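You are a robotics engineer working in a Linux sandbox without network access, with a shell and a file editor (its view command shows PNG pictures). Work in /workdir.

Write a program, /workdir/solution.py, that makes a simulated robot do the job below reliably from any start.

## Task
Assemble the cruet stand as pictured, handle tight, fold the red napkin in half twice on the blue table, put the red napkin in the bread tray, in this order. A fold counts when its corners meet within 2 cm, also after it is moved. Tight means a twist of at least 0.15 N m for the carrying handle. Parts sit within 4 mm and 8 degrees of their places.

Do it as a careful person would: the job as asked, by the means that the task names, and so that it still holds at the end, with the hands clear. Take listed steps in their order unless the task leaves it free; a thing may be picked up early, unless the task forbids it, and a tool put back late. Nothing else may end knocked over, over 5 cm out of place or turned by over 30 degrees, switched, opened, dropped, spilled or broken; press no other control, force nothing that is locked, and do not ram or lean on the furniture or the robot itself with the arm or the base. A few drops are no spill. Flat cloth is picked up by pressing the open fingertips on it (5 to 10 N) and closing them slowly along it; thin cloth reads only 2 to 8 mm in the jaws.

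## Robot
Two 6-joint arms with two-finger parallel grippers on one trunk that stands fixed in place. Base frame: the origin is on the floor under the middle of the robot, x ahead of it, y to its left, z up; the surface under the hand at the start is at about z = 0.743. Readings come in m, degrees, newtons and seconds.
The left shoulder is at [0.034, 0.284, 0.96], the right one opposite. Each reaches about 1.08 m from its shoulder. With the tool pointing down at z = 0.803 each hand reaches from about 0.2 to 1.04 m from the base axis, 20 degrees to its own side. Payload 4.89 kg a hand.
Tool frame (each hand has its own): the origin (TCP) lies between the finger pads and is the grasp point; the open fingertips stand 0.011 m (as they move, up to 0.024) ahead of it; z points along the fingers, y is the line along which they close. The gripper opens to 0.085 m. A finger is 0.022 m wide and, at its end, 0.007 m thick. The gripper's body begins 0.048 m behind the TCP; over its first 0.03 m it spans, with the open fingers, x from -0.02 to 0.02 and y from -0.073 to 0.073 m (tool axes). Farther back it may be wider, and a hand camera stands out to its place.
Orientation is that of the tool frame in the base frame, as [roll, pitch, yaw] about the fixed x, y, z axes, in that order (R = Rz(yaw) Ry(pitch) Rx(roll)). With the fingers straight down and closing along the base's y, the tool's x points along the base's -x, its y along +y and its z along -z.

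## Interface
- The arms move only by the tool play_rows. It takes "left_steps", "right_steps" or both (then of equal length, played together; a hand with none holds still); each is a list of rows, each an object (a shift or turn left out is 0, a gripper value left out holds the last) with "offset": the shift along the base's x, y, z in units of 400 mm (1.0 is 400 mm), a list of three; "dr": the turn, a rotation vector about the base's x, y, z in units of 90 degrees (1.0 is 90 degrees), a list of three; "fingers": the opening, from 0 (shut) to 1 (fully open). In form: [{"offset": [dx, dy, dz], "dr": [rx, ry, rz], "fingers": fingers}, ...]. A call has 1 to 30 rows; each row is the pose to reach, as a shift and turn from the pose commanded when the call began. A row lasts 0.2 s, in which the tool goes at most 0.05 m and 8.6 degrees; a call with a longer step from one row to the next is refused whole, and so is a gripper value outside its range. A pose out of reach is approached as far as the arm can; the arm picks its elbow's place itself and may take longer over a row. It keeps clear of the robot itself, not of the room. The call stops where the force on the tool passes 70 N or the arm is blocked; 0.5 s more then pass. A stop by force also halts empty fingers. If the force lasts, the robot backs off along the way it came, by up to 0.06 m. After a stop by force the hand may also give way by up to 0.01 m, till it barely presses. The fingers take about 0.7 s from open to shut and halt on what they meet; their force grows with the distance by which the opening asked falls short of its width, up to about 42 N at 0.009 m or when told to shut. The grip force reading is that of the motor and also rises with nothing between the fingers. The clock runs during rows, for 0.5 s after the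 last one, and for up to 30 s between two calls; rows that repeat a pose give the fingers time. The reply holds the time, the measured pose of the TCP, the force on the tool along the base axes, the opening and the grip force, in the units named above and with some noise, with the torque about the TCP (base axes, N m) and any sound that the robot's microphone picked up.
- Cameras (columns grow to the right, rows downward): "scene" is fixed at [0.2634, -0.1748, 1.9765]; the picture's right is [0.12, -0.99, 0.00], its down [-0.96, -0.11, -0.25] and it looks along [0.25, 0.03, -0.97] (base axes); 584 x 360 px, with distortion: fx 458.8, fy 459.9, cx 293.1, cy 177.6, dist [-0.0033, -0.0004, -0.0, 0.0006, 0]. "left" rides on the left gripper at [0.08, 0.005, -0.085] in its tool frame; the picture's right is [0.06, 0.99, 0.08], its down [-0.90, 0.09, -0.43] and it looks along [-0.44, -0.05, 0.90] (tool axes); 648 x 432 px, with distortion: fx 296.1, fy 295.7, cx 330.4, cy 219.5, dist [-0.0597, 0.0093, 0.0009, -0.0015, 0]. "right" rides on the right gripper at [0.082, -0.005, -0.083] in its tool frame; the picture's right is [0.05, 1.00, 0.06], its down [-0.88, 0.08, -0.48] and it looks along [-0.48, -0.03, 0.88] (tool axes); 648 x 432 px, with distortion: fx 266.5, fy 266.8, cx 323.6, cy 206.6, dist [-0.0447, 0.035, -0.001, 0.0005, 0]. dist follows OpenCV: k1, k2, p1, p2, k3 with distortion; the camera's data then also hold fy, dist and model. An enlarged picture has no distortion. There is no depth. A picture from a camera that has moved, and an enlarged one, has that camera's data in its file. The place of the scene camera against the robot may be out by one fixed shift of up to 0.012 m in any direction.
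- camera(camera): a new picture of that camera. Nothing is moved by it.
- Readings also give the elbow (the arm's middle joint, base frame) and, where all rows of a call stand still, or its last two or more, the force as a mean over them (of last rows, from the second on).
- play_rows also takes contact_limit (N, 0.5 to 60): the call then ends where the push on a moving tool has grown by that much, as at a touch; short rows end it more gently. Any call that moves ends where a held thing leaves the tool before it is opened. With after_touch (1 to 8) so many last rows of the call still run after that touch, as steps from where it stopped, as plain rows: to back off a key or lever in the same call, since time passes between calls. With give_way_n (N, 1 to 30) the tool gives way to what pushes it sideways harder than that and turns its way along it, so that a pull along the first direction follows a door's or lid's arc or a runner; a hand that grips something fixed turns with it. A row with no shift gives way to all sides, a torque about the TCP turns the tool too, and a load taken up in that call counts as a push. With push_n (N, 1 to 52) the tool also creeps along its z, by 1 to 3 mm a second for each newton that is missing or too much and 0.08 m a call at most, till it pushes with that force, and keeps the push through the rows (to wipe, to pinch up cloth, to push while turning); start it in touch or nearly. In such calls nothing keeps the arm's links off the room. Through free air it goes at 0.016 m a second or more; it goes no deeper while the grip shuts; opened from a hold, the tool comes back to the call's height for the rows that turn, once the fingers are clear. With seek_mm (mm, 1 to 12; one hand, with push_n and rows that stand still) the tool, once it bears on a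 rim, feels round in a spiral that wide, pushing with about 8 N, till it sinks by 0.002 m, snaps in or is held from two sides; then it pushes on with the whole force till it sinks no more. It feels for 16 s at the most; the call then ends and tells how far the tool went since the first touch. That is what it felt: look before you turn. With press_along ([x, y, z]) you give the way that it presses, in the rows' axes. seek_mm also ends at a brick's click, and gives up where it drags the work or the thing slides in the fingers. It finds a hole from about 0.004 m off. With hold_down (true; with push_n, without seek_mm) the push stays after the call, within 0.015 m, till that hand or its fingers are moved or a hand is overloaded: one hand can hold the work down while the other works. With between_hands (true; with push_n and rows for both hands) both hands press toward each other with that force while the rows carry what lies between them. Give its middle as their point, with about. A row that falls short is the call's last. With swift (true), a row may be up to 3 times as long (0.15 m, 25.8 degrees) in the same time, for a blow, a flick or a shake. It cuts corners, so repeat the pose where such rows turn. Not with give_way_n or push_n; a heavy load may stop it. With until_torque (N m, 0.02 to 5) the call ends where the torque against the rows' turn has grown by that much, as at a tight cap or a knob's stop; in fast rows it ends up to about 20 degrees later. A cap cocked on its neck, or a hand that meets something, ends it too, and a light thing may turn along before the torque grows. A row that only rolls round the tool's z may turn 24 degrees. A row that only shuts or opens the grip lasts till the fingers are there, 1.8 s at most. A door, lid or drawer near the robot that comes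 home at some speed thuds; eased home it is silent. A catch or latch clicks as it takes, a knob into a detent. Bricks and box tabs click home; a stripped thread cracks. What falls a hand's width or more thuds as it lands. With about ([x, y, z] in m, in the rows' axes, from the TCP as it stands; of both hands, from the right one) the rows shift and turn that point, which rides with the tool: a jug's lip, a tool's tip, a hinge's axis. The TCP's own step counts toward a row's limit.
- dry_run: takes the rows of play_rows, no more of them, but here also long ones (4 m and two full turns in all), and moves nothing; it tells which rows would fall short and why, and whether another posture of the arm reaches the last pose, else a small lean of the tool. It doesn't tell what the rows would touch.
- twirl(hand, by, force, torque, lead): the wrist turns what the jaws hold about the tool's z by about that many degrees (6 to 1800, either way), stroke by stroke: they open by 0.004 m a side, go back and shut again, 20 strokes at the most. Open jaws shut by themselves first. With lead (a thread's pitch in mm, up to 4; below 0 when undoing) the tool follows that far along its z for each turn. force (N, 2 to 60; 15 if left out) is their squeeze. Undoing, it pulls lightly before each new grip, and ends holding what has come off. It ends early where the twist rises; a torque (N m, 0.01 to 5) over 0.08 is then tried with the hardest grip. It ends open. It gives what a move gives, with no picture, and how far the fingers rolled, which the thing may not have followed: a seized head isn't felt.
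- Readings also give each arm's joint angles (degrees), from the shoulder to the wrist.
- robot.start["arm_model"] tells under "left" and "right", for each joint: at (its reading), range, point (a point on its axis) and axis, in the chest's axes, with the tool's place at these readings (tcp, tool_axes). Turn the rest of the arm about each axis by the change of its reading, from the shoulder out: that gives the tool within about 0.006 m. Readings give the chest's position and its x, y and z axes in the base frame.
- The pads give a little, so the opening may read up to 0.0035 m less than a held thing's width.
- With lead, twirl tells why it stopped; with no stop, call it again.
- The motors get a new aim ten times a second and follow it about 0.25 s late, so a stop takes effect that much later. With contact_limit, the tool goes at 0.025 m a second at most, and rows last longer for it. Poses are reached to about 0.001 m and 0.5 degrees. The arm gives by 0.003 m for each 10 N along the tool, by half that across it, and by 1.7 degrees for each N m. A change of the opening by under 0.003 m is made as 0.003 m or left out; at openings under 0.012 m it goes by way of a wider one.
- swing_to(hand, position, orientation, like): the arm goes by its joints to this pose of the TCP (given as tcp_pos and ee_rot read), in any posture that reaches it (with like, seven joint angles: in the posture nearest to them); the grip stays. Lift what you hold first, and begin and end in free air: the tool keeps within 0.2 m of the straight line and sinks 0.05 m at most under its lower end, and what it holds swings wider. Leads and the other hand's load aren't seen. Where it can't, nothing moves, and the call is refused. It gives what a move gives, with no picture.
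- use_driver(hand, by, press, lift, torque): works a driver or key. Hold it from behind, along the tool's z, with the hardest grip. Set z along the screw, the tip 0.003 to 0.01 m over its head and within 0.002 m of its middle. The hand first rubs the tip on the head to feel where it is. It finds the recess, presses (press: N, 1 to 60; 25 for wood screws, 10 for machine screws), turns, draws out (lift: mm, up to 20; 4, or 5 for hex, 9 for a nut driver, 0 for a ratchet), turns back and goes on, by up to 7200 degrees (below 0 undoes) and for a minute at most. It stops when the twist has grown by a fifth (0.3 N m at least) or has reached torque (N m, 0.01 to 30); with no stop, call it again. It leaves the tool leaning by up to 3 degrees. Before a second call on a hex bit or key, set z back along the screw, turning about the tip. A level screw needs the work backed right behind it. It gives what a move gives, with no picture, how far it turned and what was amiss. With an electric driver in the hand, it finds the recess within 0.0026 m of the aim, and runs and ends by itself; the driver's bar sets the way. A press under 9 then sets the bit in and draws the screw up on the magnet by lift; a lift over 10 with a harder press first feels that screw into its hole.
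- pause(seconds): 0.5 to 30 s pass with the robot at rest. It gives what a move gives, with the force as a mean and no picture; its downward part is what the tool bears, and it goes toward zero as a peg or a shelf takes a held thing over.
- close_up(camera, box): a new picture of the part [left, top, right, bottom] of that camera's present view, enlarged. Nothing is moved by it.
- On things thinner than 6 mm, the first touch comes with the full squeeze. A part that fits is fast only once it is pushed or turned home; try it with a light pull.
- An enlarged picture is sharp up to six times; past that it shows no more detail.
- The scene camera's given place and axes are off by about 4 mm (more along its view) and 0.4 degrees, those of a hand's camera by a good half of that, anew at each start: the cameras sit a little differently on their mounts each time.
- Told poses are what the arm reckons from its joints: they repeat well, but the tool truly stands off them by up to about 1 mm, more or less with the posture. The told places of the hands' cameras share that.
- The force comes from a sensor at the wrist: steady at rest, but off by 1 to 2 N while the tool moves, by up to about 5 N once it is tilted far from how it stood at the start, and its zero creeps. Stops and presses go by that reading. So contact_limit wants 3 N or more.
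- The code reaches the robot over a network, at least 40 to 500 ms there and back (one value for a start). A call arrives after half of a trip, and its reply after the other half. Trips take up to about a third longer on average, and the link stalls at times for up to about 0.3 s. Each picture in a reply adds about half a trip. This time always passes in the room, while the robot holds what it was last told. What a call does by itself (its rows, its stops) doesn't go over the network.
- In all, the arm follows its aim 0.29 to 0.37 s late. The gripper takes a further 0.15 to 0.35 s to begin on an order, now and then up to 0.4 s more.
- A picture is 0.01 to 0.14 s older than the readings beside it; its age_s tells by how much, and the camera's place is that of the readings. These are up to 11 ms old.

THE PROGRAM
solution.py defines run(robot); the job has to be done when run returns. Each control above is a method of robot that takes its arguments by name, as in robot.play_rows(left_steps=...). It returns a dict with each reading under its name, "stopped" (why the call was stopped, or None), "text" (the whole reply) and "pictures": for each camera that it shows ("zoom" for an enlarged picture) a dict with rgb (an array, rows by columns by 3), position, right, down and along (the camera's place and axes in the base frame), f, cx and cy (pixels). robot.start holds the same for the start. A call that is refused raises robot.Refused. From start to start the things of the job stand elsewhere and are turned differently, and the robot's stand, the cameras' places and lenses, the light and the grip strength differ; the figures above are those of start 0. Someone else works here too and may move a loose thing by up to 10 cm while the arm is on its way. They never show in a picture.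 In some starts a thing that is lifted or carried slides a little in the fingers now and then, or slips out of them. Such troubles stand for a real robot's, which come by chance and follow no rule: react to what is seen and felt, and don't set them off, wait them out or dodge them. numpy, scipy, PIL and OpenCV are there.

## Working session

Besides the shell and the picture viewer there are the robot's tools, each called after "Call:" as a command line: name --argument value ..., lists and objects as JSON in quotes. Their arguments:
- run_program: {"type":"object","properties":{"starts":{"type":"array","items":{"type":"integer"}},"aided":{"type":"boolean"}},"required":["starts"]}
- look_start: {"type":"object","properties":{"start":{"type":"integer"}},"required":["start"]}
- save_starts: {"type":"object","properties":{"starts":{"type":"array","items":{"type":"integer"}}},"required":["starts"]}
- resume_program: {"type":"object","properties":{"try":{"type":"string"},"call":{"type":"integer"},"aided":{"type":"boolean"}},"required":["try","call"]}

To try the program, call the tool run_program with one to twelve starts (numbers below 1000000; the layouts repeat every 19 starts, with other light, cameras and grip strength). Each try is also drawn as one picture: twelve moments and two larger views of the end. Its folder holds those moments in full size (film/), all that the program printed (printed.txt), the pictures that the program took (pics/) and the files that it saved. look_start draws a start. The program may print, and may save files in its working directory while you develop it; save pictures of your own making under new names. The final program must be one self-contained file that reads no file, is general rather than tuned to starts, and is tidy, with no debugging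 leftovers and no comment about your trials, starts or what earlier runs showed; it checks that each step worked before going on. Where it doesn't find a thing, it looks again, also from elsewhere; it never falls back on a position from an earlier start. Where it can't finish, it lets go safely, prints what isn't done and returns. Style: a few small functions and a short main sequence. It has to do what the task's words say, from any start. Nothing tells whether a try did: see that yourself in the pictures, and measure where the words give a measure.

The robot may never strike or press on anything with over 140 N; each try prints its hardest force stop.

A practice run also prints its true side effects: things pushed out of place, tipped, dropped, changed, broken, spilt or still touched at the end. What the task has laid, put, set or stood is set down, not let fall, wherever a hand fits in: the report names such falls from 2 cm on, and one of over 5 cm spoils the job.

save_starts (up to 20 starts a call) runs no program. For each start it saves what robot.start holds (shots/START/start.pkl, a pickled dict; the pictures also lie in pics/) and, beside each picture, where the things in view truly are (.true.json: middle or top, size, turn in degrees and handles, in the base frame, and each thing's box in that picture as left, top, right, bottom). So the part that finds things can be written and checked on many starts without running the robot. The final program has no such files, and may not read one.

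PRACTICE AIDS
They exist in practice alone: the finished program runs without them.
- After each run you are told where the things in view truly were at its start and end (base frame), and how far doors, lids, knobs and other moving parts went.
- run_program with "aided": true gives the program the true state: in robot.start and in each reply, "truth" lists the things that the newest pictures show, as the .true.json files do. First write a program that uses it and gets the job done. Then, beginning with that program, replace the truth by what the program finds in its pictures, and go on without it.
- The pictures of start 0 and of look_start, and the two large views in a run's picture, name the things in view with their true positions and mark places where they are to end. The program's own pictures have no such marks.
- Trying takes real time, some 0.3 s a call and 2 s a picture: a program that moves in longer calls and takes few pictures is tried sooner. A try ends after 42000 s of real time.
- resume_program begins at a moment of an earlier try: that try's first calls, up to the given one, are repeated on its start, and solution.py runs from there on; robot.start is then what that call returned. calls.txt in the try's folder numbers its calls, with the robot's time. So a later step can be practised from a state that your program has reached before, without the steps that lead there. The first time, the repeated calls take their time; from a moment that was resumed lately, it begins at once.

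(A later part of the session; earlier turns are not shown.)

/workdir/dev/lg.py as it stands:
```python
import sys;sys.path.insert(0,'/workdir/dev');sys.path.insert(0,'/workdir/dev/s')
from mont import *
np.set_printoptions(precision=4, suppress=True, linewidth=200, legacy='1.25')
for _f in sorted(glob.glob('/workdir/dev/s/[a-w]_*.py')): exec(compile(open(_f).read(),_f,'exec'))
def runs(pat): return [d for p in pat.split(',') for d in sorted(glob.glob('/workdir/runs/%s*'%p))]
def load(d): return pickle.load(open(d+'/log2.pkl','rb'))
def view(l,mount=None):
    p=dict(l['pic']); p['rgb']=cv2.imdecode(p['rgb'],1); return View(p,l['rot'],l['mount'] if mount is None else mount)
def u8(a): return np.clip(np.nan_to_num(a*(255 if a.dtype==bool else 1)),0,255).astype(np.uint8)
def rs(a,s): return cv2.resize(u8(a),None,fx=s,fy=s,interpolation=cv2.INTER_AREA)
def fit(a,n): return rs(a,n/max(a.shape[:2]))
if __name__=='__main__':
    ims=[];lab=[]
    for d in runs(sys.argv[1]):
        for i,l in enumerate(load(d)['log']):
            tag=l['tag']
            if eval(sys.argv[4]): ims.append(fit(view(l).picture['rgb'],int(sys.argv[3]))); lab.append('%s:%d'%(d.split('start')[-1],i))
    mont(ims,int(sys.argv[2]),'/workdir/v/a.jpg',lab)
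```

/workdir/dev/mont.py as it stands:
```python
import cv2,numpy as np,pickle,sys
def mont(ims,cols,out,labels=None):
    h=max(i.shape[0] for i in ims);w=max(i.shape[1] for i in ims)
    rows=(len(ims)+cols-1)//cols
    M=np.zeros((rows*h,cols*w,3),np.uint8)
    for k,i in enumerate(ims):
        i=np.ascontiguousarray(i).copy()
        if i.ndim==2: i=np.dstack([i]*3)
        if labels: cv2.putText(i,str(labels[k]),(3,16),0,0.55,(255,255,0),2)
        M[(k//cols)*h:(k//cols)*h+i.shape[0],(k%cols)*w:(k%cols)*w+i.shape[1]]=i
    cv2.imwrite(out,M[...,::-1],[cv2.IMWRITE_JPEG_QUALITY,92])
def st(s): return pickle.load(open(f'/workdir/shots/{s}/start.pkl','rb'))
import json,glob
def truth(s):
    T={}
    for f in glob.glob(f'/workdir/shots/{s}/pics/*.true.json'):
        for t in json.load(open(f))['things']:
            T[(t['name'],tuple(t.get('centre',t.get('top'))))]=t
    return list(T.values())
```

```bash
cd /workdir; for s in 10 1 18; do echo $s; grep "present\|scooped\|far\|apex\|way\|down\|checks" runs/046_start$s/out.txt | cut -c1-120; done; rm v/a.jpg; python dev/lg.py 046 6 260 "tag.endswith('turn_to_edge') or 'lies_in' in tag"
```

```text
10
[51] present [[-27,-242,-1],[-19,-244,1],[305,-236,2],[297,-234,1]] max 332 tip [141,-125,152]
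[55] scooped [[-2,-240,32],[-1,-240,32],[304,-235,2],[297,-233,1]] max 307 tip [10,-231,14]
[57] far [ 0.3093 -0.235   0.    ]
[57] apex [[139,-240,141],[139,-240,139],[304,-235,2],[297,-233,1]] max 216 tip [138,-231,119]
[72] present [[-30,-149,-3],[-23,-152,-2],[-30,-153,-6],[-28,-146,-6]] max 9 tip [51,-28,153]
[76] t scooped [[-20,-137,48],[-14,-139,45],[-20,-139,46],[-17,-129,35]] max 16 tip [-4,-115,14]
[83] way 1 -131.32386320586218
[86] down [[63,64,34],[59,65,31],[65,63,32],[64,51,21]] max 18 tip [49,40,0]
[90] checks 0.004572 -0.01898760704713605 (0.16802668571472168, 0.15810970962047577)
1
[51] present [[-26,-137,-6],[-19,-138,-3],[304,-130,1],[296,-125,0]] max 330 tip [131,-17,157]
[55] scooped [[-2,-135,29],[-1,-135,29],[304,-130,1],[296,-125,0]] max 307 tip [8,-125,13]
[57] far [ 0.3093 -0.13    0.    ]
[57] apex [[139,-134,140],[139,-133,139],[304,-130,1],[296,-125,0]] max 216 tip [139,-124,121]
[72] present [[-28,-46,-8],[-26,-48,-8],[-30,-51,-11],[-25,-43,-10]] max 9 tip [41,79,157]
[76] t scooped [[-19,-33,47],[-16,-34,44],[-17,-31,42],[-13,-23,30]] max 21 tip [-5,-10,13]
[83] way 1 -145.46169779192465
[86] down [[62,65,33],[61,62,30],[63,60,28],[60,51,17]] max 21 tip [49,40,0]
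[90] checks 0.00398 -0.017882266790405763 (0.14168648421764374, 0.14648999273777008)
18
[51] present [[-27,-85,-19],[-20,-90,-11],[300,-85,-1],[291,-83,-2]] max 328 tip [140,22,160]
[55] scooped [[1,-83,26],[0,-84,28],[300,-85,-1],[291,-83,-2]] max 301 tip [9,-77,13]
[57] far [ 0.3051 -0.0857  0.    ]
[57] apex [[139,-83,136],[139,-84,137],[300,-85,-1],[291,-83,-2]] max 212 tip [139,-78,120]
[72] present [[-23,-42,-8],[-23,-43,-10],[-27,-50,-16],[-25,-42,-16]] max 12 tip [49,73,160]
[76] t scooped [[-15,-18,30],[-15,-22,33],[-14,-22,32],[-14,-17,26]] max 9 tip [-4,-10,13]
[83] way 0.7 -63.08911237593834
[85] down [[-45,56,19],[-47,56,22],[-49,56,21],[-43,59,15]] max 9 tip [-40,48,0]
[89] checks 0.003652 -0.03200000000000003 (0.12400878220796585, 0.13773350417613983)
```

View /workdir/v/a.jpg

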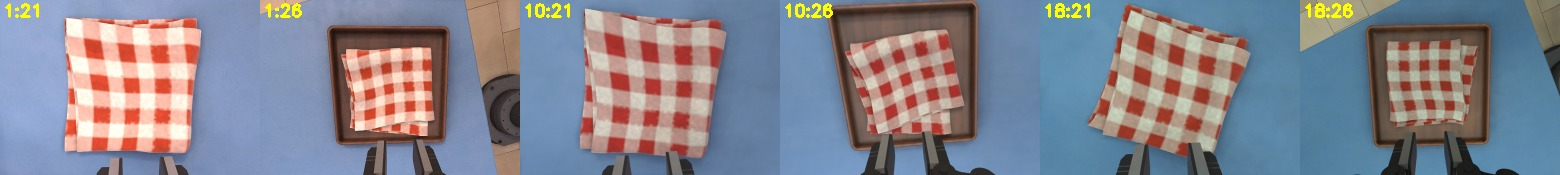

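```bash
cd /workdir && cat dev/s/a_core.py dev/s/c_table.py
```

```text
"""Assemble the cruet stand, fold the napkin twice and lay it in the bread tray."""
from collections import namedtuple
from contextlib import suppress
from itertools import product

import cv2
import numpy as np
from scipy import ndimage
from scipy.optimize import least_squares
from scipy.spatial.transform import Rotation

UP = np.array([0.0, 0.0, 1.0])
SIDE = {"left": 1, "right": -1}
SHOULDER = {hand: np.array([0.06, 0.42 * side, 0.96]) for hand, side in SIDE.items()}
OPEN = 0.085
Pose = namedtuple("Pose", "pos rot width", defaults=[None])


class Failed(Exception):
    """A step did not work."""


# ---------------------------------------------------------------- geometry

def turn(axis, degrees):
    return Rotation.from_euler(axis, degrees, degrees=True).as_matrix()


def heading(vector):
    return np.degrees(np.arctan2(vector[1], vector[0]))


def towards(degrees):
    """Level unit vectors of these headings."""
    angle = np.radians(degrees)
    return np.stack([np.cos(angle), np.sin(angle), 0 * angle], -1)


def level(vector):
    return towards(heading(vector))


def span(vector):
    """Level length."""
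    return np.linalg.norm(np.asarray(vector)[..., :2], axis=-1)


def wrap(degrees, period=360):
    return (degrees + period / 2) % period - period / 2


def at_height(point, z):
    return np.array([point[0], point[1], z])


def tool(yaw, lean=0.0):
    """Fingers down, the camera opposite to yaw, the wrist leaning to the camera's side."""
    return turn("z", yaw) @ turn("y", 180 - lean)


def tip_lead(width):
    """How far the fingertips stand ahead of the TCP."""
    return np.interp(width, [0, 0.02, 0.04, 0.06, 0.075, OPEN],
                     [0.024, 0.0238, 0.0222, 0.0187, 0.0148, 0.011])


def tips_at(point, rot, width=None):
    return Pose(point - tip_lead(width or 0) * rot[:, 2], rot, width)


def posture(hand, pose):
    """The last joint's angle at a pose, and how much more the arm could stretch."""
    wrist = pose.pos - 0.243 * pose.rot[:, 2] - SHOULDER[hand]
    swing = np.degrees(np.arcsin(min(1, 0.133 / span(wrist))))
    across = towards(heading(wrist) + SIDE[hand] * swing + 90)
    link = np.cross(pose.rot[:, 2], across)
    arm = wrist - (wrist @ across) * across - 0.1 * link / np.linalg.norm(link)
    return wrap(90 - heading(across @ pose.rot)), 0.815 - np.linalg.norm(arm)


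def within_reach(hand, pose, margin=0.004):
    angle, slack = posture(hand, pose)
    return abs(angle) < 168 and slack > margin


def drawn_in(hand, pose):
    """A pose on the way, drawn toward the shoulder if it lies beyond the arm's reach."""
    lack = max(0.002 - posture(hand, pose)[1], 0)
    return pose._replace(pos=pose.pos + 1.1 * lack * level(SHOULDER[hand] - pose.pos))


def blend(hand, start, end):
    """Poses between two, rolling the way that the wrist allows, and the angle turned."""
    axis = np.cross(start.rot[:, 2], end.rot[:, 2])
    tilt = np.arctan2(np.linalg.norm(axis), start.rot[:, 2] @ end.rot[:, 2])
    axis *= tilt / max(np.linalg.norm(axis), 1e-9)

    def tilted(share):
        return Rotation.from_rotvec(share * axis).as_matrix() @ start.rot

    joint = posture(hand, end)[0] - posture(hand, start)[0]
    roll = joint + wrap(heading(end.rot[:, 0] @ tilted(1)) - joint)

    def between(share):
        return drawn_in(hand, Pose(start.pos + share * (end.pos - start.pos),
                                   tilted(share) @ turn("z", share * roll), end.width))

    return between, np.hypot(np.degrees(tilt), roll)


# ---------------------------------------------------------------- robot

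class View:
    """A hand camera's picture, with a correction for how the camera sits on the hand."""

    def __init__(self, picture, rot, mount):
        self.picture, self.rot = picture, rot
        self.eye = picture["position"] + rot @ mount[:3]
        axes = np.array([picture[name] for name in ("right", "down", "along")])
        self.axes = Rotation.from_rotvec(rot @ mount[3:]).apply(axes)

    def pixels(self, points):
        lens = self.picture
        x, y, depth = np.moveaxis((points - self.eye) @ self.axes.T, -1, 0)
        x, y = np.clip([x, y] / np.maximum(depth, 1e-3), -2, 2)
        k1, k2, p1, p2, k3 = lens.get("dist", np.zeros(5))
        r = x * x + y * y
        gain = 1 + r * (k1 + r * (k2 + r * k3)) + 2 * p1 * y + 2 * p2 * x
        return (lens["cx"] + lens["f"] * (x * gain + p2 * r),
                lens["cy"] + lens.get("fy", lens["f"]) * (y * gain + p1 * r))

    def colours(self, points):
        """Colours seen at a 2-D array of points; NaN outside the picture."""
        columns, rows = np.float32(self.pixels(points))
        return cv2.remap(np.float32(self.picture["rgb"]), columns, rows, cv2.INTER_LINEAR,
                         borderValue=(np.nan,) * 3)


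class Rig:
    """The robot with its latest readings."""

    def __init__(self, robot):
        self.robot = robot
        self.state, self.heard, self.attempt = dict(robot.start), "", 0
        self.mount = {hand: np.zeros(6) for hand in SIDE}
        self.first = {hand: (self.look(hand), self.pose(hand)) for hand in SIDE}

    def call(self, name, **arguments):
        reply = getattr(self.robot, name)(**arguments)
        self.state.update(reply)
        self.heard += str(reply.get("heard", ""))
        return reply

    def pose(self, hand):
        return Pose(np.array(self.state[hand + "_tcp_pos"]),
                    turn("xyz", self.state[hand + "_ee_rot"]))

    def tips(self, hand):
        """Where the fingertips are when they are shut."""
        pose = self.pose(hand)
        return pose.pos + tip_lead(0) * pose.rot[:, 2]

    def width(self, hand):
        return self.state[hand + "_gripper_width"]

    def eye(self, hand):
        """The camera's place in the tool frame."""
        view, pose = self.first[hand]
        return (view.eye - pose.pos) @ pose.rot

    def look(self, hand, point=None, radius=None):
        """A picture from a hand, enlarged round a point if one is given."""
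        if point is None:
            picture = self.call("camera", camera=hand)["pictures"][hand]
        else:
            (view, then), now = self.first[hand], self.pose(hand)
            point = then.pos + then.rot @ now.rot.T @ (point - now.pos)
            columns, rows = view.pixels(point + radius * np.r_[view.axes, -view.axes])
            height, width = view.picture["rgb"].shape[:2]
            box = np.clip([columns.min(), rows.min(), columns.max(), rows.max()],
                          0, [width, height] * 2).astype(int)
            picture = self.call("close_up", camera=hand, box=box.tolist())["pictures"]["zoom"]
        return View(picture, self.pose(hand).rot, self.mount[hand])

    def row(self, hand, pose):
        now = self.pose(hand)
        row = {"offset": ((pose.pos - now.pos) / 0.4).tolist(),
               "dr": (Rotation.from_matrix(pose.rot @ now.rot.T).as_rotvec() * 2 / np.pi).tolist()}
        if pose.width is not None:
            row["fingers"] = float(np.clip(pose.width / OPEN, 0, 1))
        return row

    def move(self, paths, step=0.04, **options):
        """Lead the hands together through their lists of poses; tells whether they arrived."""
        rows = [{hand: self.pose(hand) for hand in paths}]
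        for goals in zip(*paths.values()):
            legs, count = {}, 1
            for hand, goal in zip(paths, goals):
                legs[hand], angle = blend(hand, rows[-1][hand], goal)
                length = np.linalg.norm(goal.pos - rows[-1][hand].pos)
                count = max(count, int(np.ceil(max(length / step, angle / 7.2))))
            rows += [{hand: legs[hand]((i + 1) / count) for hand in paths} for i in range(count)]
        return all(self.play(rows[i:i + 30], options) for i in range(1, len(rows), 30))

    def play(self, rows, options, tolerance=0.004):
        """Play rows of poses, and the last one once more if the hands end beside it."""
        steps = {hand + "_steps": [self.row(hand, row[hand]) for row in rows] for hand in rows[0]}
        if self.call("play_rows", **steps, **options)["stopped"]:
            return False
        misses = [self.row(hand, goal) for hand, goal in rows[-1].items()]
        miss = max(np.linalg.norm([m["offset"], m["dr"]], axis=1) @ [0.4, 0.2] for m in misses)
        if tolerance < 0.008 and tolerance < miss < 0.018:
            return self.play(rows[-1:], options, 0.008)
        return miss < tolerance

    def go(self, hand, *poses, **options):
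        return self.move({hand: poses}, **options)

    def shift(self, hand, offset, **options):
        now = self.pose(hand)
        return self.go(hand, Pose(now.pos + offset, now.rot), **options)

    def grip(self, hands, *widths, **options):
        rows = [{"fingers": float(np.clip(width / OPEN, 0, 1))} for width in widths]
        return self.call("play_rows", **{hand + "_steps": rows for hand in hands}, **options)


def camera_over(rig, hand, eye, yaw, lean):
    """The pose that puts a hand's camera at a place, turned round if the reach asks for it."""
    rots = [tool(yaw + more, lean) for more in sorted(range(-180, 180, 20), key=abs)]
    for pose in (Pose(eye - rot @ rig.eye(hand), rot) for rot in rots):
        if within_reach(hand, pose, 0.015):
            return pose
    raise Failed("a view is out of reach")


# ---------------------------------------------------------------- the table

NAPKIN = 0.323
ROUGH_HEIGHT = 0.743


def require(done, complaint):
    if not done:
        raise Failed(complaint)


def rise(rig, hand, z):
    climb = z - rig.pose(hand).pos[2]
    if climb > 0.005:
        rig.shift(hand, climb * UP)


def park(rig, hand):
    rise(rig, hand, ROUGH_HEIGHT + 0.22)
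    rig.go(hand, Pose(np.array([0.48, 0.45 * SIDE[hand], ROUGH_HEIGHT + 0.33]), tool(0)))


def let_go(rig):
    """Set down what a hand still holds, and lift the hands clear."""
    for hand in SIDE:
        if rig.state[hand + "_finger_force"] > 3 and 0.0008 < rig.width(hand) < 0.07:
            rig.shift(hand, (ROUGH_HEIGHT - 0.01 - rig.tips(hand)[2]) * UP, contact_limit=4, step=0.01)
            rig.grip([hand], rig.width(hand) + 0.016)
    for hand in SIDE:
        rise(rig, hand, ROUGH_HEIGHT + 0.22)


def persist(rig, attempts, step, *arguments):
    """Try a step till it works, letting go after each failure."""
    for rig.attempt in range(attempts):
        try:
            return step(*arguments)
        except (Failed, rig.robot.Refused) as trouble:
            let_go(rig)
            require(rig.attempt < attempts - 1, str(trouble))
            print("Trying again:", trouble)


def look_down(rig, hand, point, height, radius=None, yaw=0.0, lean=-15.0):
    """A picture with the hand's camera right over a point."""
    pose = camera_over(rig, hand, point + height * UP, yaw, lean)
    rise(rig, hand, min(pose.pos[2], ROUGH_HEIGHT + 0.21))
    rig.go(hand, pose)
    require(np.linalg.norm(rig.pose(hand).pos - pose.pos) < 0.03, "a view cannot be reached")
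    return rig.look(hand, point, radius) if radius else rig.look(hand)


def table_outline(covered, grid):
    """The rectangle round the largest blue area, its yaw pointing away from the robot."""
    blue = ndimage.binary_opening(~covered, iterations=2)
    labels, _ = ndimage.label(ndimage.binary_dilation(blue, iterations=8))
    points = grid[blue & (labels == np.bincount(labels[blue], minlength=1).argmax())]
    require(len(points) * CELL ** 2 > 0.1, "the blue table is not in view")
    centre, size, angle = cv2.minAreaRect(np.float32(points[:, :2]))
    return Box(at_height(centre, grid[0, 0, 2]), wrap(angle, 90), np.sort(size))


def feel_height(rig, hand, point):
    """The height of the surface at a point, by a light touch."""
    rot = tool(0)
    require(rig.go(hand, tips_at(point + 0.22 * UP, rot, 0), tips_at(point + 0.03 * UP, rot, 0)),
            "the way down to the table is blocked")
    rig.call("play_rows", **{hand + "_steps": [{}] * 20}, push_n=5)
    z = rig.tips(hand)[2]
    rig.go(hand, tips_at(point + 0.03 * UP, rot), tips_at(point + 0.2 * UP, rot, OPEN))
    return z


def calibrate(rig, hand, napkin):
    """Learn how a hand's camera sits from four views of the napkin."""
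    views = [look_down(rig, hand, napkin.centre - 0.05 * towards(yaw), height, None, yaw, lean)
             for yaw, height, lean in ((0, 0.36, -20), (-120, 0.28, 0), (0, 0.28, 0), (120, 0.28, 0))]
    mount = fit_mount(views, napkin)
    if np.linalg.norm(mount[:3]) < 0.015 and np.linalg.norm(mount[3:]) < 0.03:
        rig.mount[hand] = mount


def find_table(rig):
    """The table's top and the napkin on it; calibrates both hand cameras."""
    views = [view for view, _ in rig.first.values()]
    for x, y in np.array([(0.6, 0.24), (0.68, 0.3)]) + 0.05 * rig.attempt:
        rig.move({hand: [camera_over(rig, hand, np.array([x, y * side, ROUGH_HEIGHT + 0.45]), 0, -18)
                         ._replace(width=OPEN)] for hand, side in SIDE.items()})
        views += [rig.look(hand) for hand in SIDE]
    grid = Box(np.array([0.72, 0, ROUGH_HEIGHT]), 0, (1.0, 1.7)).grid()
    covered = cover_all(views, grid)
    table = table_outline(covered, grid)
    napkin = find_box(covered, table.outside(grid) < -0.1, grid, [[NAPKIN] * 2], range(-44, 45, 4))
    park(rig, "left")
    z = feel_height(rig, "right", napkin.centre)
    napkin = napkin._replace(centre=at_height(napkin.centre, z + 0.001))
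    calibrate(rig, "right", napkin)
    park(rig, "right")
    calibrate(rig, "left", napkin)
    table = table._replace(centre=at_height(table.centre, z - 0.001), size=table.size + 0.1)
    return table_outline(cover_all(views, table.grid()), table.grid()), napkin
```

```bash
cd /workdir && cat dev/s/f_cloth.py dev/s/x_main.py dev/s/x_res.py dev/s/x_cloth.py dev/mk.sh
```

```text
# ---------------------------------------------------------------- handling cloth

OVERHANG, BITE_OUT, BITE_IN, FLAP = 0.027, 0.006, 0.015, 0.039
SPLAY = {"left": 13, "right": -3}


def front_edge(rig, table):
    """A frame on the table's front edge straight ahead of the robot, measured from above."""
    edge = Box(table.point(-table.size[0] / 2, 0), table.yaw, None)
    edge = edge._replace(centre=edge.point(0, -edge.centre[1]))
    view = look_down(rig, "right", edge.point(0, -0.05 * rig.attempt), 0.3)
    left = np.linspace(-0.25, 0.25, 50)
    offset, strength = scan(cover, view, edge.point(0, left), towards(edge.yaw + 0 * left), 0.03)
    x, agrees = robust_solve(np.c_[1 + 0 * left, -left], offset, 0.001)
    require(np.mean(agrees & (strength > 0.3)) > 0.5, "the table's edge is not found")
    return Box(edge.point(x[0], 0), edge.yaw + np.degrees(x[1]), None)


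def cloth_box(views, edge, rough):
    """The box that the napkin fills, near where it should be."""
    grid = rough._replace(size=np.add(rough.size, 0.3)).grid()
    on_table = edge.local(grid)[..., 0] > 0.002
    covered = np.where(on_table, cover_all(views, grid), 0.6)
    box = find_box(covered, span(grid - rough.centre) < 0.12, grid, [rough.size],
                   rough.yaw + np.arange(-20, 21, 2))
    outside, covered = box.outside(grid)[on_table], covered[on_table]
    print("filled", covered[outside < 0].mean(), covered[abs(outside - 0.02) < 0.002].mean(), edge.local(box.centre), box.yaw - edge.yaw)  # DEV
    require(covered[outside < 0].mean() > 0.9, "the napkin does not lie flat and square")
    return box


def find_cloth(rig, edge, rough):
    view = look_down(rig, "right", rough.centre, 0.2 + 0.5 * min(rough.size) + 0.02 * rig.attempt, None, 90)
    return view, cloth_box([view], edge, rough)


def trace(view, point, outward, aside, reach):
    """Move a point outward or inward, in line with the cloth's edge a little to its side."""
    points = point + aside + np.linspace(0, 0.012, 7)[:, None] * level(aside)
    offset, strength = scan(cover, view, points, outward + 0 * points, reach)
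    return point + np.median(offset) * outward * (np.median(strength) > 0.25)


def cloth_corner(view, box, ahead, left, reach=0.015):
    """The cloth's corner near that corner of a box."""
    corner = box.point(*np.multiply(box.size, [ahead, left]) / 2)
    normals = ahead * towards(box.yaw), left * towards(box.yaw + 90)
    for inset, (outward, other) in product((reach + 0.005, 0.008), (normals[::-1], normals)):
        corner = trace(view, corner, outward, -inset * other, inset)
    return corner


def holds_cloth(rig, hands):
    return all(rig.width(hand) > 0.0008 for hand in hands)


def slanted(hand, yaw, lean):
    """The fingers slant toward yaw, one behind the other, with the wrist and camera outward."""
    return tool(yaw, lean) @ turn("x", SPLAY[hand]) @ turn("z", 90 * SIDE[hand])


def scoop(rig, bites, yaw, lean):
    """Bring one finger of each hand up under cloth that overhangs the table, and grip it."""
    def lower_tips(*stations, **options):
        paths = {}
        for hand, bite in bites.items():
            rot = slanted(hand, yaw, lean)
            paths[hand] = [tips_at(bite + ahead * towards(yaw) + up * UP
                                   + SIDE[hand] * width / 2 * rot[:, 1], rot, width)
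                           for ahead, up, width in stations]
        require(rig.move(paths, **options), "the table's edge cannot be reached")

    deepest = 0.018 - OPEN * np.sin(np.radians(lean))
    lower_tips((-0.034, 0.16, OPEN), (-0.034, 0.02, OPEN))
    lower_tips((-0.034, deepest + 0.005, OPEN), (-0.01, deepest, OPEN), contact_limit=8)
    lower_tips((0, 0.003, OPEN), *np.linspace((0, 0.007, 0.075), (0.015, 0.013, 0.015), 7),
               (0.015, 0.013, 0), step=0.008)
    rig.grip(bites, 0)
    print("scoop", [(rig.width(hand), rig.state[hand + "_contact_force"]) for hand in bites])  # DEV
    require(holds_cloth(rig, bites), "the napkin is not in the fingers")


def slanted_path(hand, spot, yaw, stations, width=None):
    """Poses of the slanted fingertips, each so far ahead of and over a spot and at its lean."""
    return [tips_at(spot + ahead * towards(yaw) + up * UP, slanted(hand, yaw, lean), width)
            for ahead, up, lean in stations]


def lead(rig, spots, yaw, stations, step=0.012):
    """Lead the held napkin through these stations."""
    rig.move({hand: slanted_path(hand, spots[hand], yaw, stations) for hand in spots}, step)
    require(holds_cloth(rig, spots), "the napkin slipped out of the fingers")


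def slip_out(rig, spots, yaw, station, ahead):
    """Open the fingers a little and draw them off, so that the flap between them falls flat."""
    stations = np.add(station, [(0, 0, 0)] * 4 + [(ahead, 0.011, 0), (1.3 * ahead, 0.07, 0)])
    rig.move({hand: slanted_path(hand, spots[hand], yaw, stations, 0.022) for hand in spots}, 0.01)


def slide(rig, cloth, end, yaw):
    """Press on the napkin with the open fingertips and move and turn it as a whole."""
    start, degrees = cloth.centre, yaw - cloth.yaw
    rig.go("right", *(tips_at(start + up * UP, tool(cloth.yaw + 45), OPEN) for up in (0.08, 0.009)))
    rig.call("play_rows", right_steps=[{}] * 14, push_n=5)
    shares = np.r_[np.linspace(0, 1, 4 + int(max(span(end - start) / 0.012, abs(degrees) / 6))), 1]
    rig.call("play_rows", push_n=5, right_steps=[
        {"offset": (share * (end - start) / 0.4).tolist(), "dr": [0, 0, share * degrees / 90]}
        for share in shares])
    print("slid", rig.state["right_contact_force"], rig.pose("right").pos - end, rig.state["stopped"])  # DEV
    rig.shift("right", 0.06 * UP, step=0.02)


def present(rig, edge, cloth, overhang):
    """See that the folded napkin overhangs enough; gives its box and where to grip it."""
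    for _ in range(3):
        view, cloth = find_cloth(rig, edge, cloth)
        far, middle = cloth_corner(view, cloth, 1, -1), edge.local(cloth.centre)
        lack = edge.local(far)[0] - cloth.size[0] - 0.008 + overhang
        print("lack", lack, edge.local(far)); show("present", edge, rig)  # DEV
        if -0.008 < lack < 0.005 and abs(cloth.yaw - edge.yaw) < 7:
            break
        slide(rig, cloth, edge.point(middle[0] - lack, middle[1]), edge.yaw)
    bites = {}
    for hand, side in SIDE.items():
        rim = edge.point(0, edge.local(cloth.point(-middle[0], 0.08 * side))[1])
        rim = trace(view, rim, side * towards(edge.yaw + 90), 0.006 * towards(edge.yaw), 0.015)
        print("rim", edge.local(rim))  # DEV
        bites[hand] = Box(rim, edge.yaw, None).point(-BITE_OUT, -BITE_IN * side)
    return cloth, bites


# ---------------------------------------------------------------- folding

def pinch_middle(rig, edge, napkin):
    """Pinch up the napkin at both ends of its middle line, the left hand at the near end."""
    spots = {hand: napkin.point(-0.14 * side, 0) for hand, side in SIDE.items()}
    rots = {hand: max((tool(napkin.yaw, lean) for lean in range(0, 45, 3)), key=lambda rot: all(
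        within_reach(hand, tips_at(spots[hand] + [0.01, 0, up], rot), 0.01) for up in (0, 0.17)))
        for hand in SIDE}

    def over(hand, up, aside=0):
        return tips_at(spots[hand] + [0, aside * SIDE[hand], up], rots[hand], 0.04)

    rig.move({hand: [over(hand, 0.22, 0.12), over(hand, 0.14)] for hand in SIDE})
    views = [rig.look(hand) for hand in SIDE]
    require(span(cloth_box(views, edge, napkin).centre - napkin.centre) < 0.012, "the napkin moved")
    for hand, view, inset in zip(SIDE, views, (0.0335, -0.0135)):
        corners = [cloth_corner(view, napkin, -SIDE[hand], left) for left in (1, -1)]
        print("corners", corners, span(corners[0] - corners[1]), np.degrees(np.arcsin(-rots[hand][2, 0])))  # DEV
        spots[hand] = napkin._replace(centre=np.mean(corners, 0)).point(inset, -0.0025)
    require(rig.move({hand: [over(hand, 0.05), over(hand, 0.01)] for hand in SIDE}),
            "the way to the napkin is blocked")
    rig.grip(SIDE, *[0.04] * 7, 0.03, 0.02, 0, 0, push_n=7)
    return spots


def fold_once(rig, edge, napkin, stand):
    """Lift the napkin by its middle line and lay it down double, one end over the table's edge."""
    _, napkin = find_cloth(rig, edge, napkin._replace(centre=at_height(napkin.centre, edge.centre[2])))
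    lane = min(edge.local(stand.grid())[..., 1].min() - 0.21, max(edge.local(napkin.centre)[1] - 0.05, 0))
    show("flat", edge, rig)  # DEV
    spots = pinch_middle(rig, edge, napkin)
    gripped, line = holds_cloth(rig, SIDE), spots["right"] - spots["left"]
    crease = Box(edge.point(0.0335 - OVERHANG, lane + 0.075), edge.yaw + 2, None)

    def laying(hand, ahead):
        rot = rig.pose(hand).rot
        turned = turn("z", crease.yaw - heading(line)) @ rot
        return [tips_at(spots[hand] + 0.17 * UP, rot),
                *(tips_at(crease.point(ahead, -0.185 * share, 0.012 + 0.158 * share), turned)
                  for share in np.linspace(1, 0, 15))]

    if gripped:
        print("lay",  # DEV
        rig.move({"left": laying("left", 0), "right": laying("right", span(line))}, step=0.02)
        , rig.width("left"), rig.width("right"))  # DEV
    rig.grip(SIDE, 0.045)
    rig.move({hand: [raised(rig.pose(hand), 0.1)] for hand in SIDE}, step=0.03)
    park(rig, "left")
    require(gripped, "the napkin is not in the fingers")
    return Box(crease.point(0.131, -0.075), crease.yaw, (0.325, 0.16))


def fold_again(rig, edge, strip):
    """Take the strip's near corners over the table's edge and lay them on its far corners."""
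    strip, bites = present(rig, edge, strip, OVERHANG)
    scoop(rig, bites, edge.yaw, 32)
    show("scooped", edge, rig)  # DEV
    lead(rig, bites, edge.yaw, [(0.028, 0.035, 30), (0.08, 0.09, 15), (0.145, 0.12, 0)], 0.02)
    far = Box(cloth_corner(rig.look("right"), strip, 1, -1, 0.02), strip.yaw, None)
    print("far", edge.local(far.centre)); show("apex", edge, rig)  # DEV
    spots = {hand: far.point(-FLAP, BITE_IN) + bites[hand] - bites["right"] for hand in SIDE}
    lead(rig, spots, edge.yaw, [(-0.1, 0.105, 0), (-0.035, 0.055, 0), (0, 0.014, 0)])
    show("laid", edge, rig)  # DEV
    slip_out(rig, spots, edge.yaw, (0, 0.014, 0), 0.03)
    park(rig, "left")
    return Box(far.point(-0.08, 0.08), edge.yaw, (0.16, 0.16))


# ---------------------------------------------------------------- the bread tray

def turn_to_edge(rig, edge, square):
    """Turn the folded napkin so that its four corners stand out over the table's edge."""
    view, square = find_cloth(rig, edge, square)
    print("square", [edge.local(cloth_corner(view, square, a, b)) for a in (1, -1) for b in (-1, 1)])  # DEV
    rig.look("right", square.centre, 0.11); show("RESULT f2", edge, rig)  # DEV
    corner = square.local(cloth_corner(view, square, 1, -1))
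    lane = edge.local(square.centre)[1]
    goal = edge.point(-corner[1] - OVERHANG - 0.007, np.clip(0.03, lane, lane + 0.08))
    slide(rig, square, goal, edge.yaw - 90)
    return Box(goal, edge.yaw, square.size)


def find_tray(rig, table, middle):
    """The tray's rim, on the table round a point."""
    grid, views = Box(middle, table.yaw, (0.6, 0.7)).grid(), []
    for more in (0, 0.05, -0.05):
        views += [look_down(rig, "right", middle + [more - 0.06, left, 0], 0.38, None, 90)
                  for left in (0.05, -0.08)]
        covered = cover_all(views, grid) & (table.outside(grid) < -0.01)
        tray = find_box(covered, (grid - middle)[..., 1] < 0.18, grid,
                        np.outer([0.215, 0.23, 0.245], [1, 1]), table.yaw + np.arange(-44, 45, 4))
        view = look_down(rig, "right", tray.centre, 0.38, None, tray.yaw + 55)
        tray, share = fit_box(view, tray, 0.015, 0.001)
        print("tray", tray, share)  # DEV
        if share > 0.5:
            return tray
    raise Failed("the bread tray is not found")


def draw_down(rig, tray):
    """Lower the hanging napkin along a diagonal of the tray, so that it spreads out flat."""
    for slant, yaw in product((1, 0.7, 0.4, 0), (tray.yaw - 128, tray.yaw - 38)):
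        goal = tray.centre + 0.063 * towards(yaw + 167) - 0.016 * UP
        stations = np.multiply([(0.19, 0.26, -25), (0.19, 0.22, -25), (0.1, 0.13, -22),
                                (0.055, 0.08, -10), (0.015, 0.035, 30), (0, 0.016, 40)], (1, 1, slant))
        if all(within_reach("right", pose) for pose in slanted_path("right", goal, yaw, stations)):
            break
    print("way", slant, yaw)  # DEV
    lead(rig, {"right": goal}, yaw, stations[:1], 0.02)
    lead(rig, {"right": goal}, yaw, stations[1:])
    show("down", tray, rig)  # DEV
    slip_out(rig, {"right": goal}, yaw, stations[-1], -0.026)


def lay_in_tray(rig, table, edge, square, stand):
    """Carry the folded napkin by its four corners and draw it down flat into the tray."""
    bite = {"right": Box(present(rig, edge, square, OVERHANG + 0.006)[1]["right"], edge.yaw, None).point(-0.007, 0.015)}
    scoop(rig, bite, edge.yaw + 55, 40)
    show("t scooped", edge, rig)  # DEV
    lead(rig, bite, edge.yaw + 55, [(0.02, 0.03, 40), (0.08, 0.12, 30), (0.12, 0.28, 10)], 0.02)
    tray = find_tray(rig, table, edge.point(0.26, edge.local(stand.centre)[1] - 0.6, 0.02))
    show("hung", edge, rig)  # DEV
    draw_down(rig, tray)
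    return tray


def lies_in_tray(rig, tray):
    """Whether the napkin's red checks fill a square of its folded size within the tray."""
    grid = tray._replace(size=tray.size + 0.04).grid()
    red = log_colour(look_down(rig, "right", tray.centre, 0.3, 0.16, tray.yaw + 90), grid) @ [1, -2, 1]
    red = np.nan_to_num(red - np.nanmedian(red))
    checks = grid[ndimage.binary_opening(red > max(np.quantile(red, 0.99) / 2, 0.12), iterations=2)]
    print("checks", len(checks) * CELL ** 2, tray.outside(checks).max(), cv2.minAreaRect(np.float32(checks[:, :2]))[1]); show("RESULT tray", tray, rig)  # DEV
    return (len(checks) * CELL ** 2 > 0.0025 and tray.outside(checks).max() < 0
            and max(cv2.minAreaRect(np.float32(checks[:, :2]))[1]) < 0.185)


def run(robot):
    rig = Rig(robot)
    to_do = ["assembling the cruet stand", "folding the napkin", "laying the napkin in the bread tray"]
    try:
        table, napkin = persist(rig, 3, find_table, rig)
        stand = assemble(rig, table, napkin)
        to_do.pop(0)
        edge = persist(rig, 3, front_edge, rig, table)
        strip = persist(rig, 4, fold_once, rig, edge, napkin, stand)
        square = persist(rig, 4, fold_again, rig, edge, strip)
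        square = persist(rig, 3, turn_to_edge, rig, edge, square)
        to_do.pop(0)
        tray = persist(rig, 4, lay_in_tray, rig, table, edge, square, stand)
        require(lies_in_tray(rig, tray), "the napkin does not lie folded in the tray")
    except (Failed, robot.Refused) as trouble:
        print(f"Not done: {', '.join(to_do)} ({trouble})")
    for hand in SIDE:
        with suppress(robot.Refused):
            park(rig, hand)


def run(robot):
    rig, table, edge = resumed(robot)
    square = Box(at_height(TR["red napkin"][0]["centre"], edge.centre[2]), edge.yaw, (0.16, 0.16))
    stand = Box(edge.point(0.3, edge.local(square.centre)[1] + 0.22), 0, None)
    _play = Rig.play
    def play(self, rows, options, tolerance=0.004):
        who = _who(); n = 4 if "lead" in who and len(rows) > 20 and rows[-1]["right"].pos[2] < 0.85 else 30
        for i in range(0, len(rows), n):
            ok = _play(self, rows[i:i + n], options, tolerance)
            if n < 30: rig.tag = "snap hand"; rig.look("right"); rig.tag = ""
        return ok
    Rig.play = play
    tray = lay_in_tray(rig, table, edge, square, stand); lies_in_tray(rig, tray)


def run(robot):
    rig = Rig(robot)
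    try:
        table, napkin = find_table(rig)
        park(rig, "left")
        t = [TR[k][0] for k in TR if "stand" in k and "leaflet" not in k][0]
        stand = Box(np.array(t["centre"]), t["yaw"], t["size"][:2])
        edge = persist(rig, 3, front_edge, rig, table)
        strip = persist(rig, 4, fold_once, rig, edge, napkin, stand)
        square = persist(rig, 4, fold_again, rig, edge, strip)
        square = persist(rig, 3, turn_to_edge, rig, edge, square)
        tray = persist(rig, 4, lay_in_tray, rig, table, edge, square, stand)
        require(lies_in_tray(rig, tray), "the napkin does not lie folded in the tray")
    except Failed as trouble:
        print("Not done:", trouble)
cd /workdir; cat dev/s/[a-w]_*.py dev/s/${1:-x_main}.py dev/s/y_state.py dev/s/z_spy.py > solution.py; python dev/lint.py solution.py | grep -v "undefined show\|undefined TR\| in top"
```

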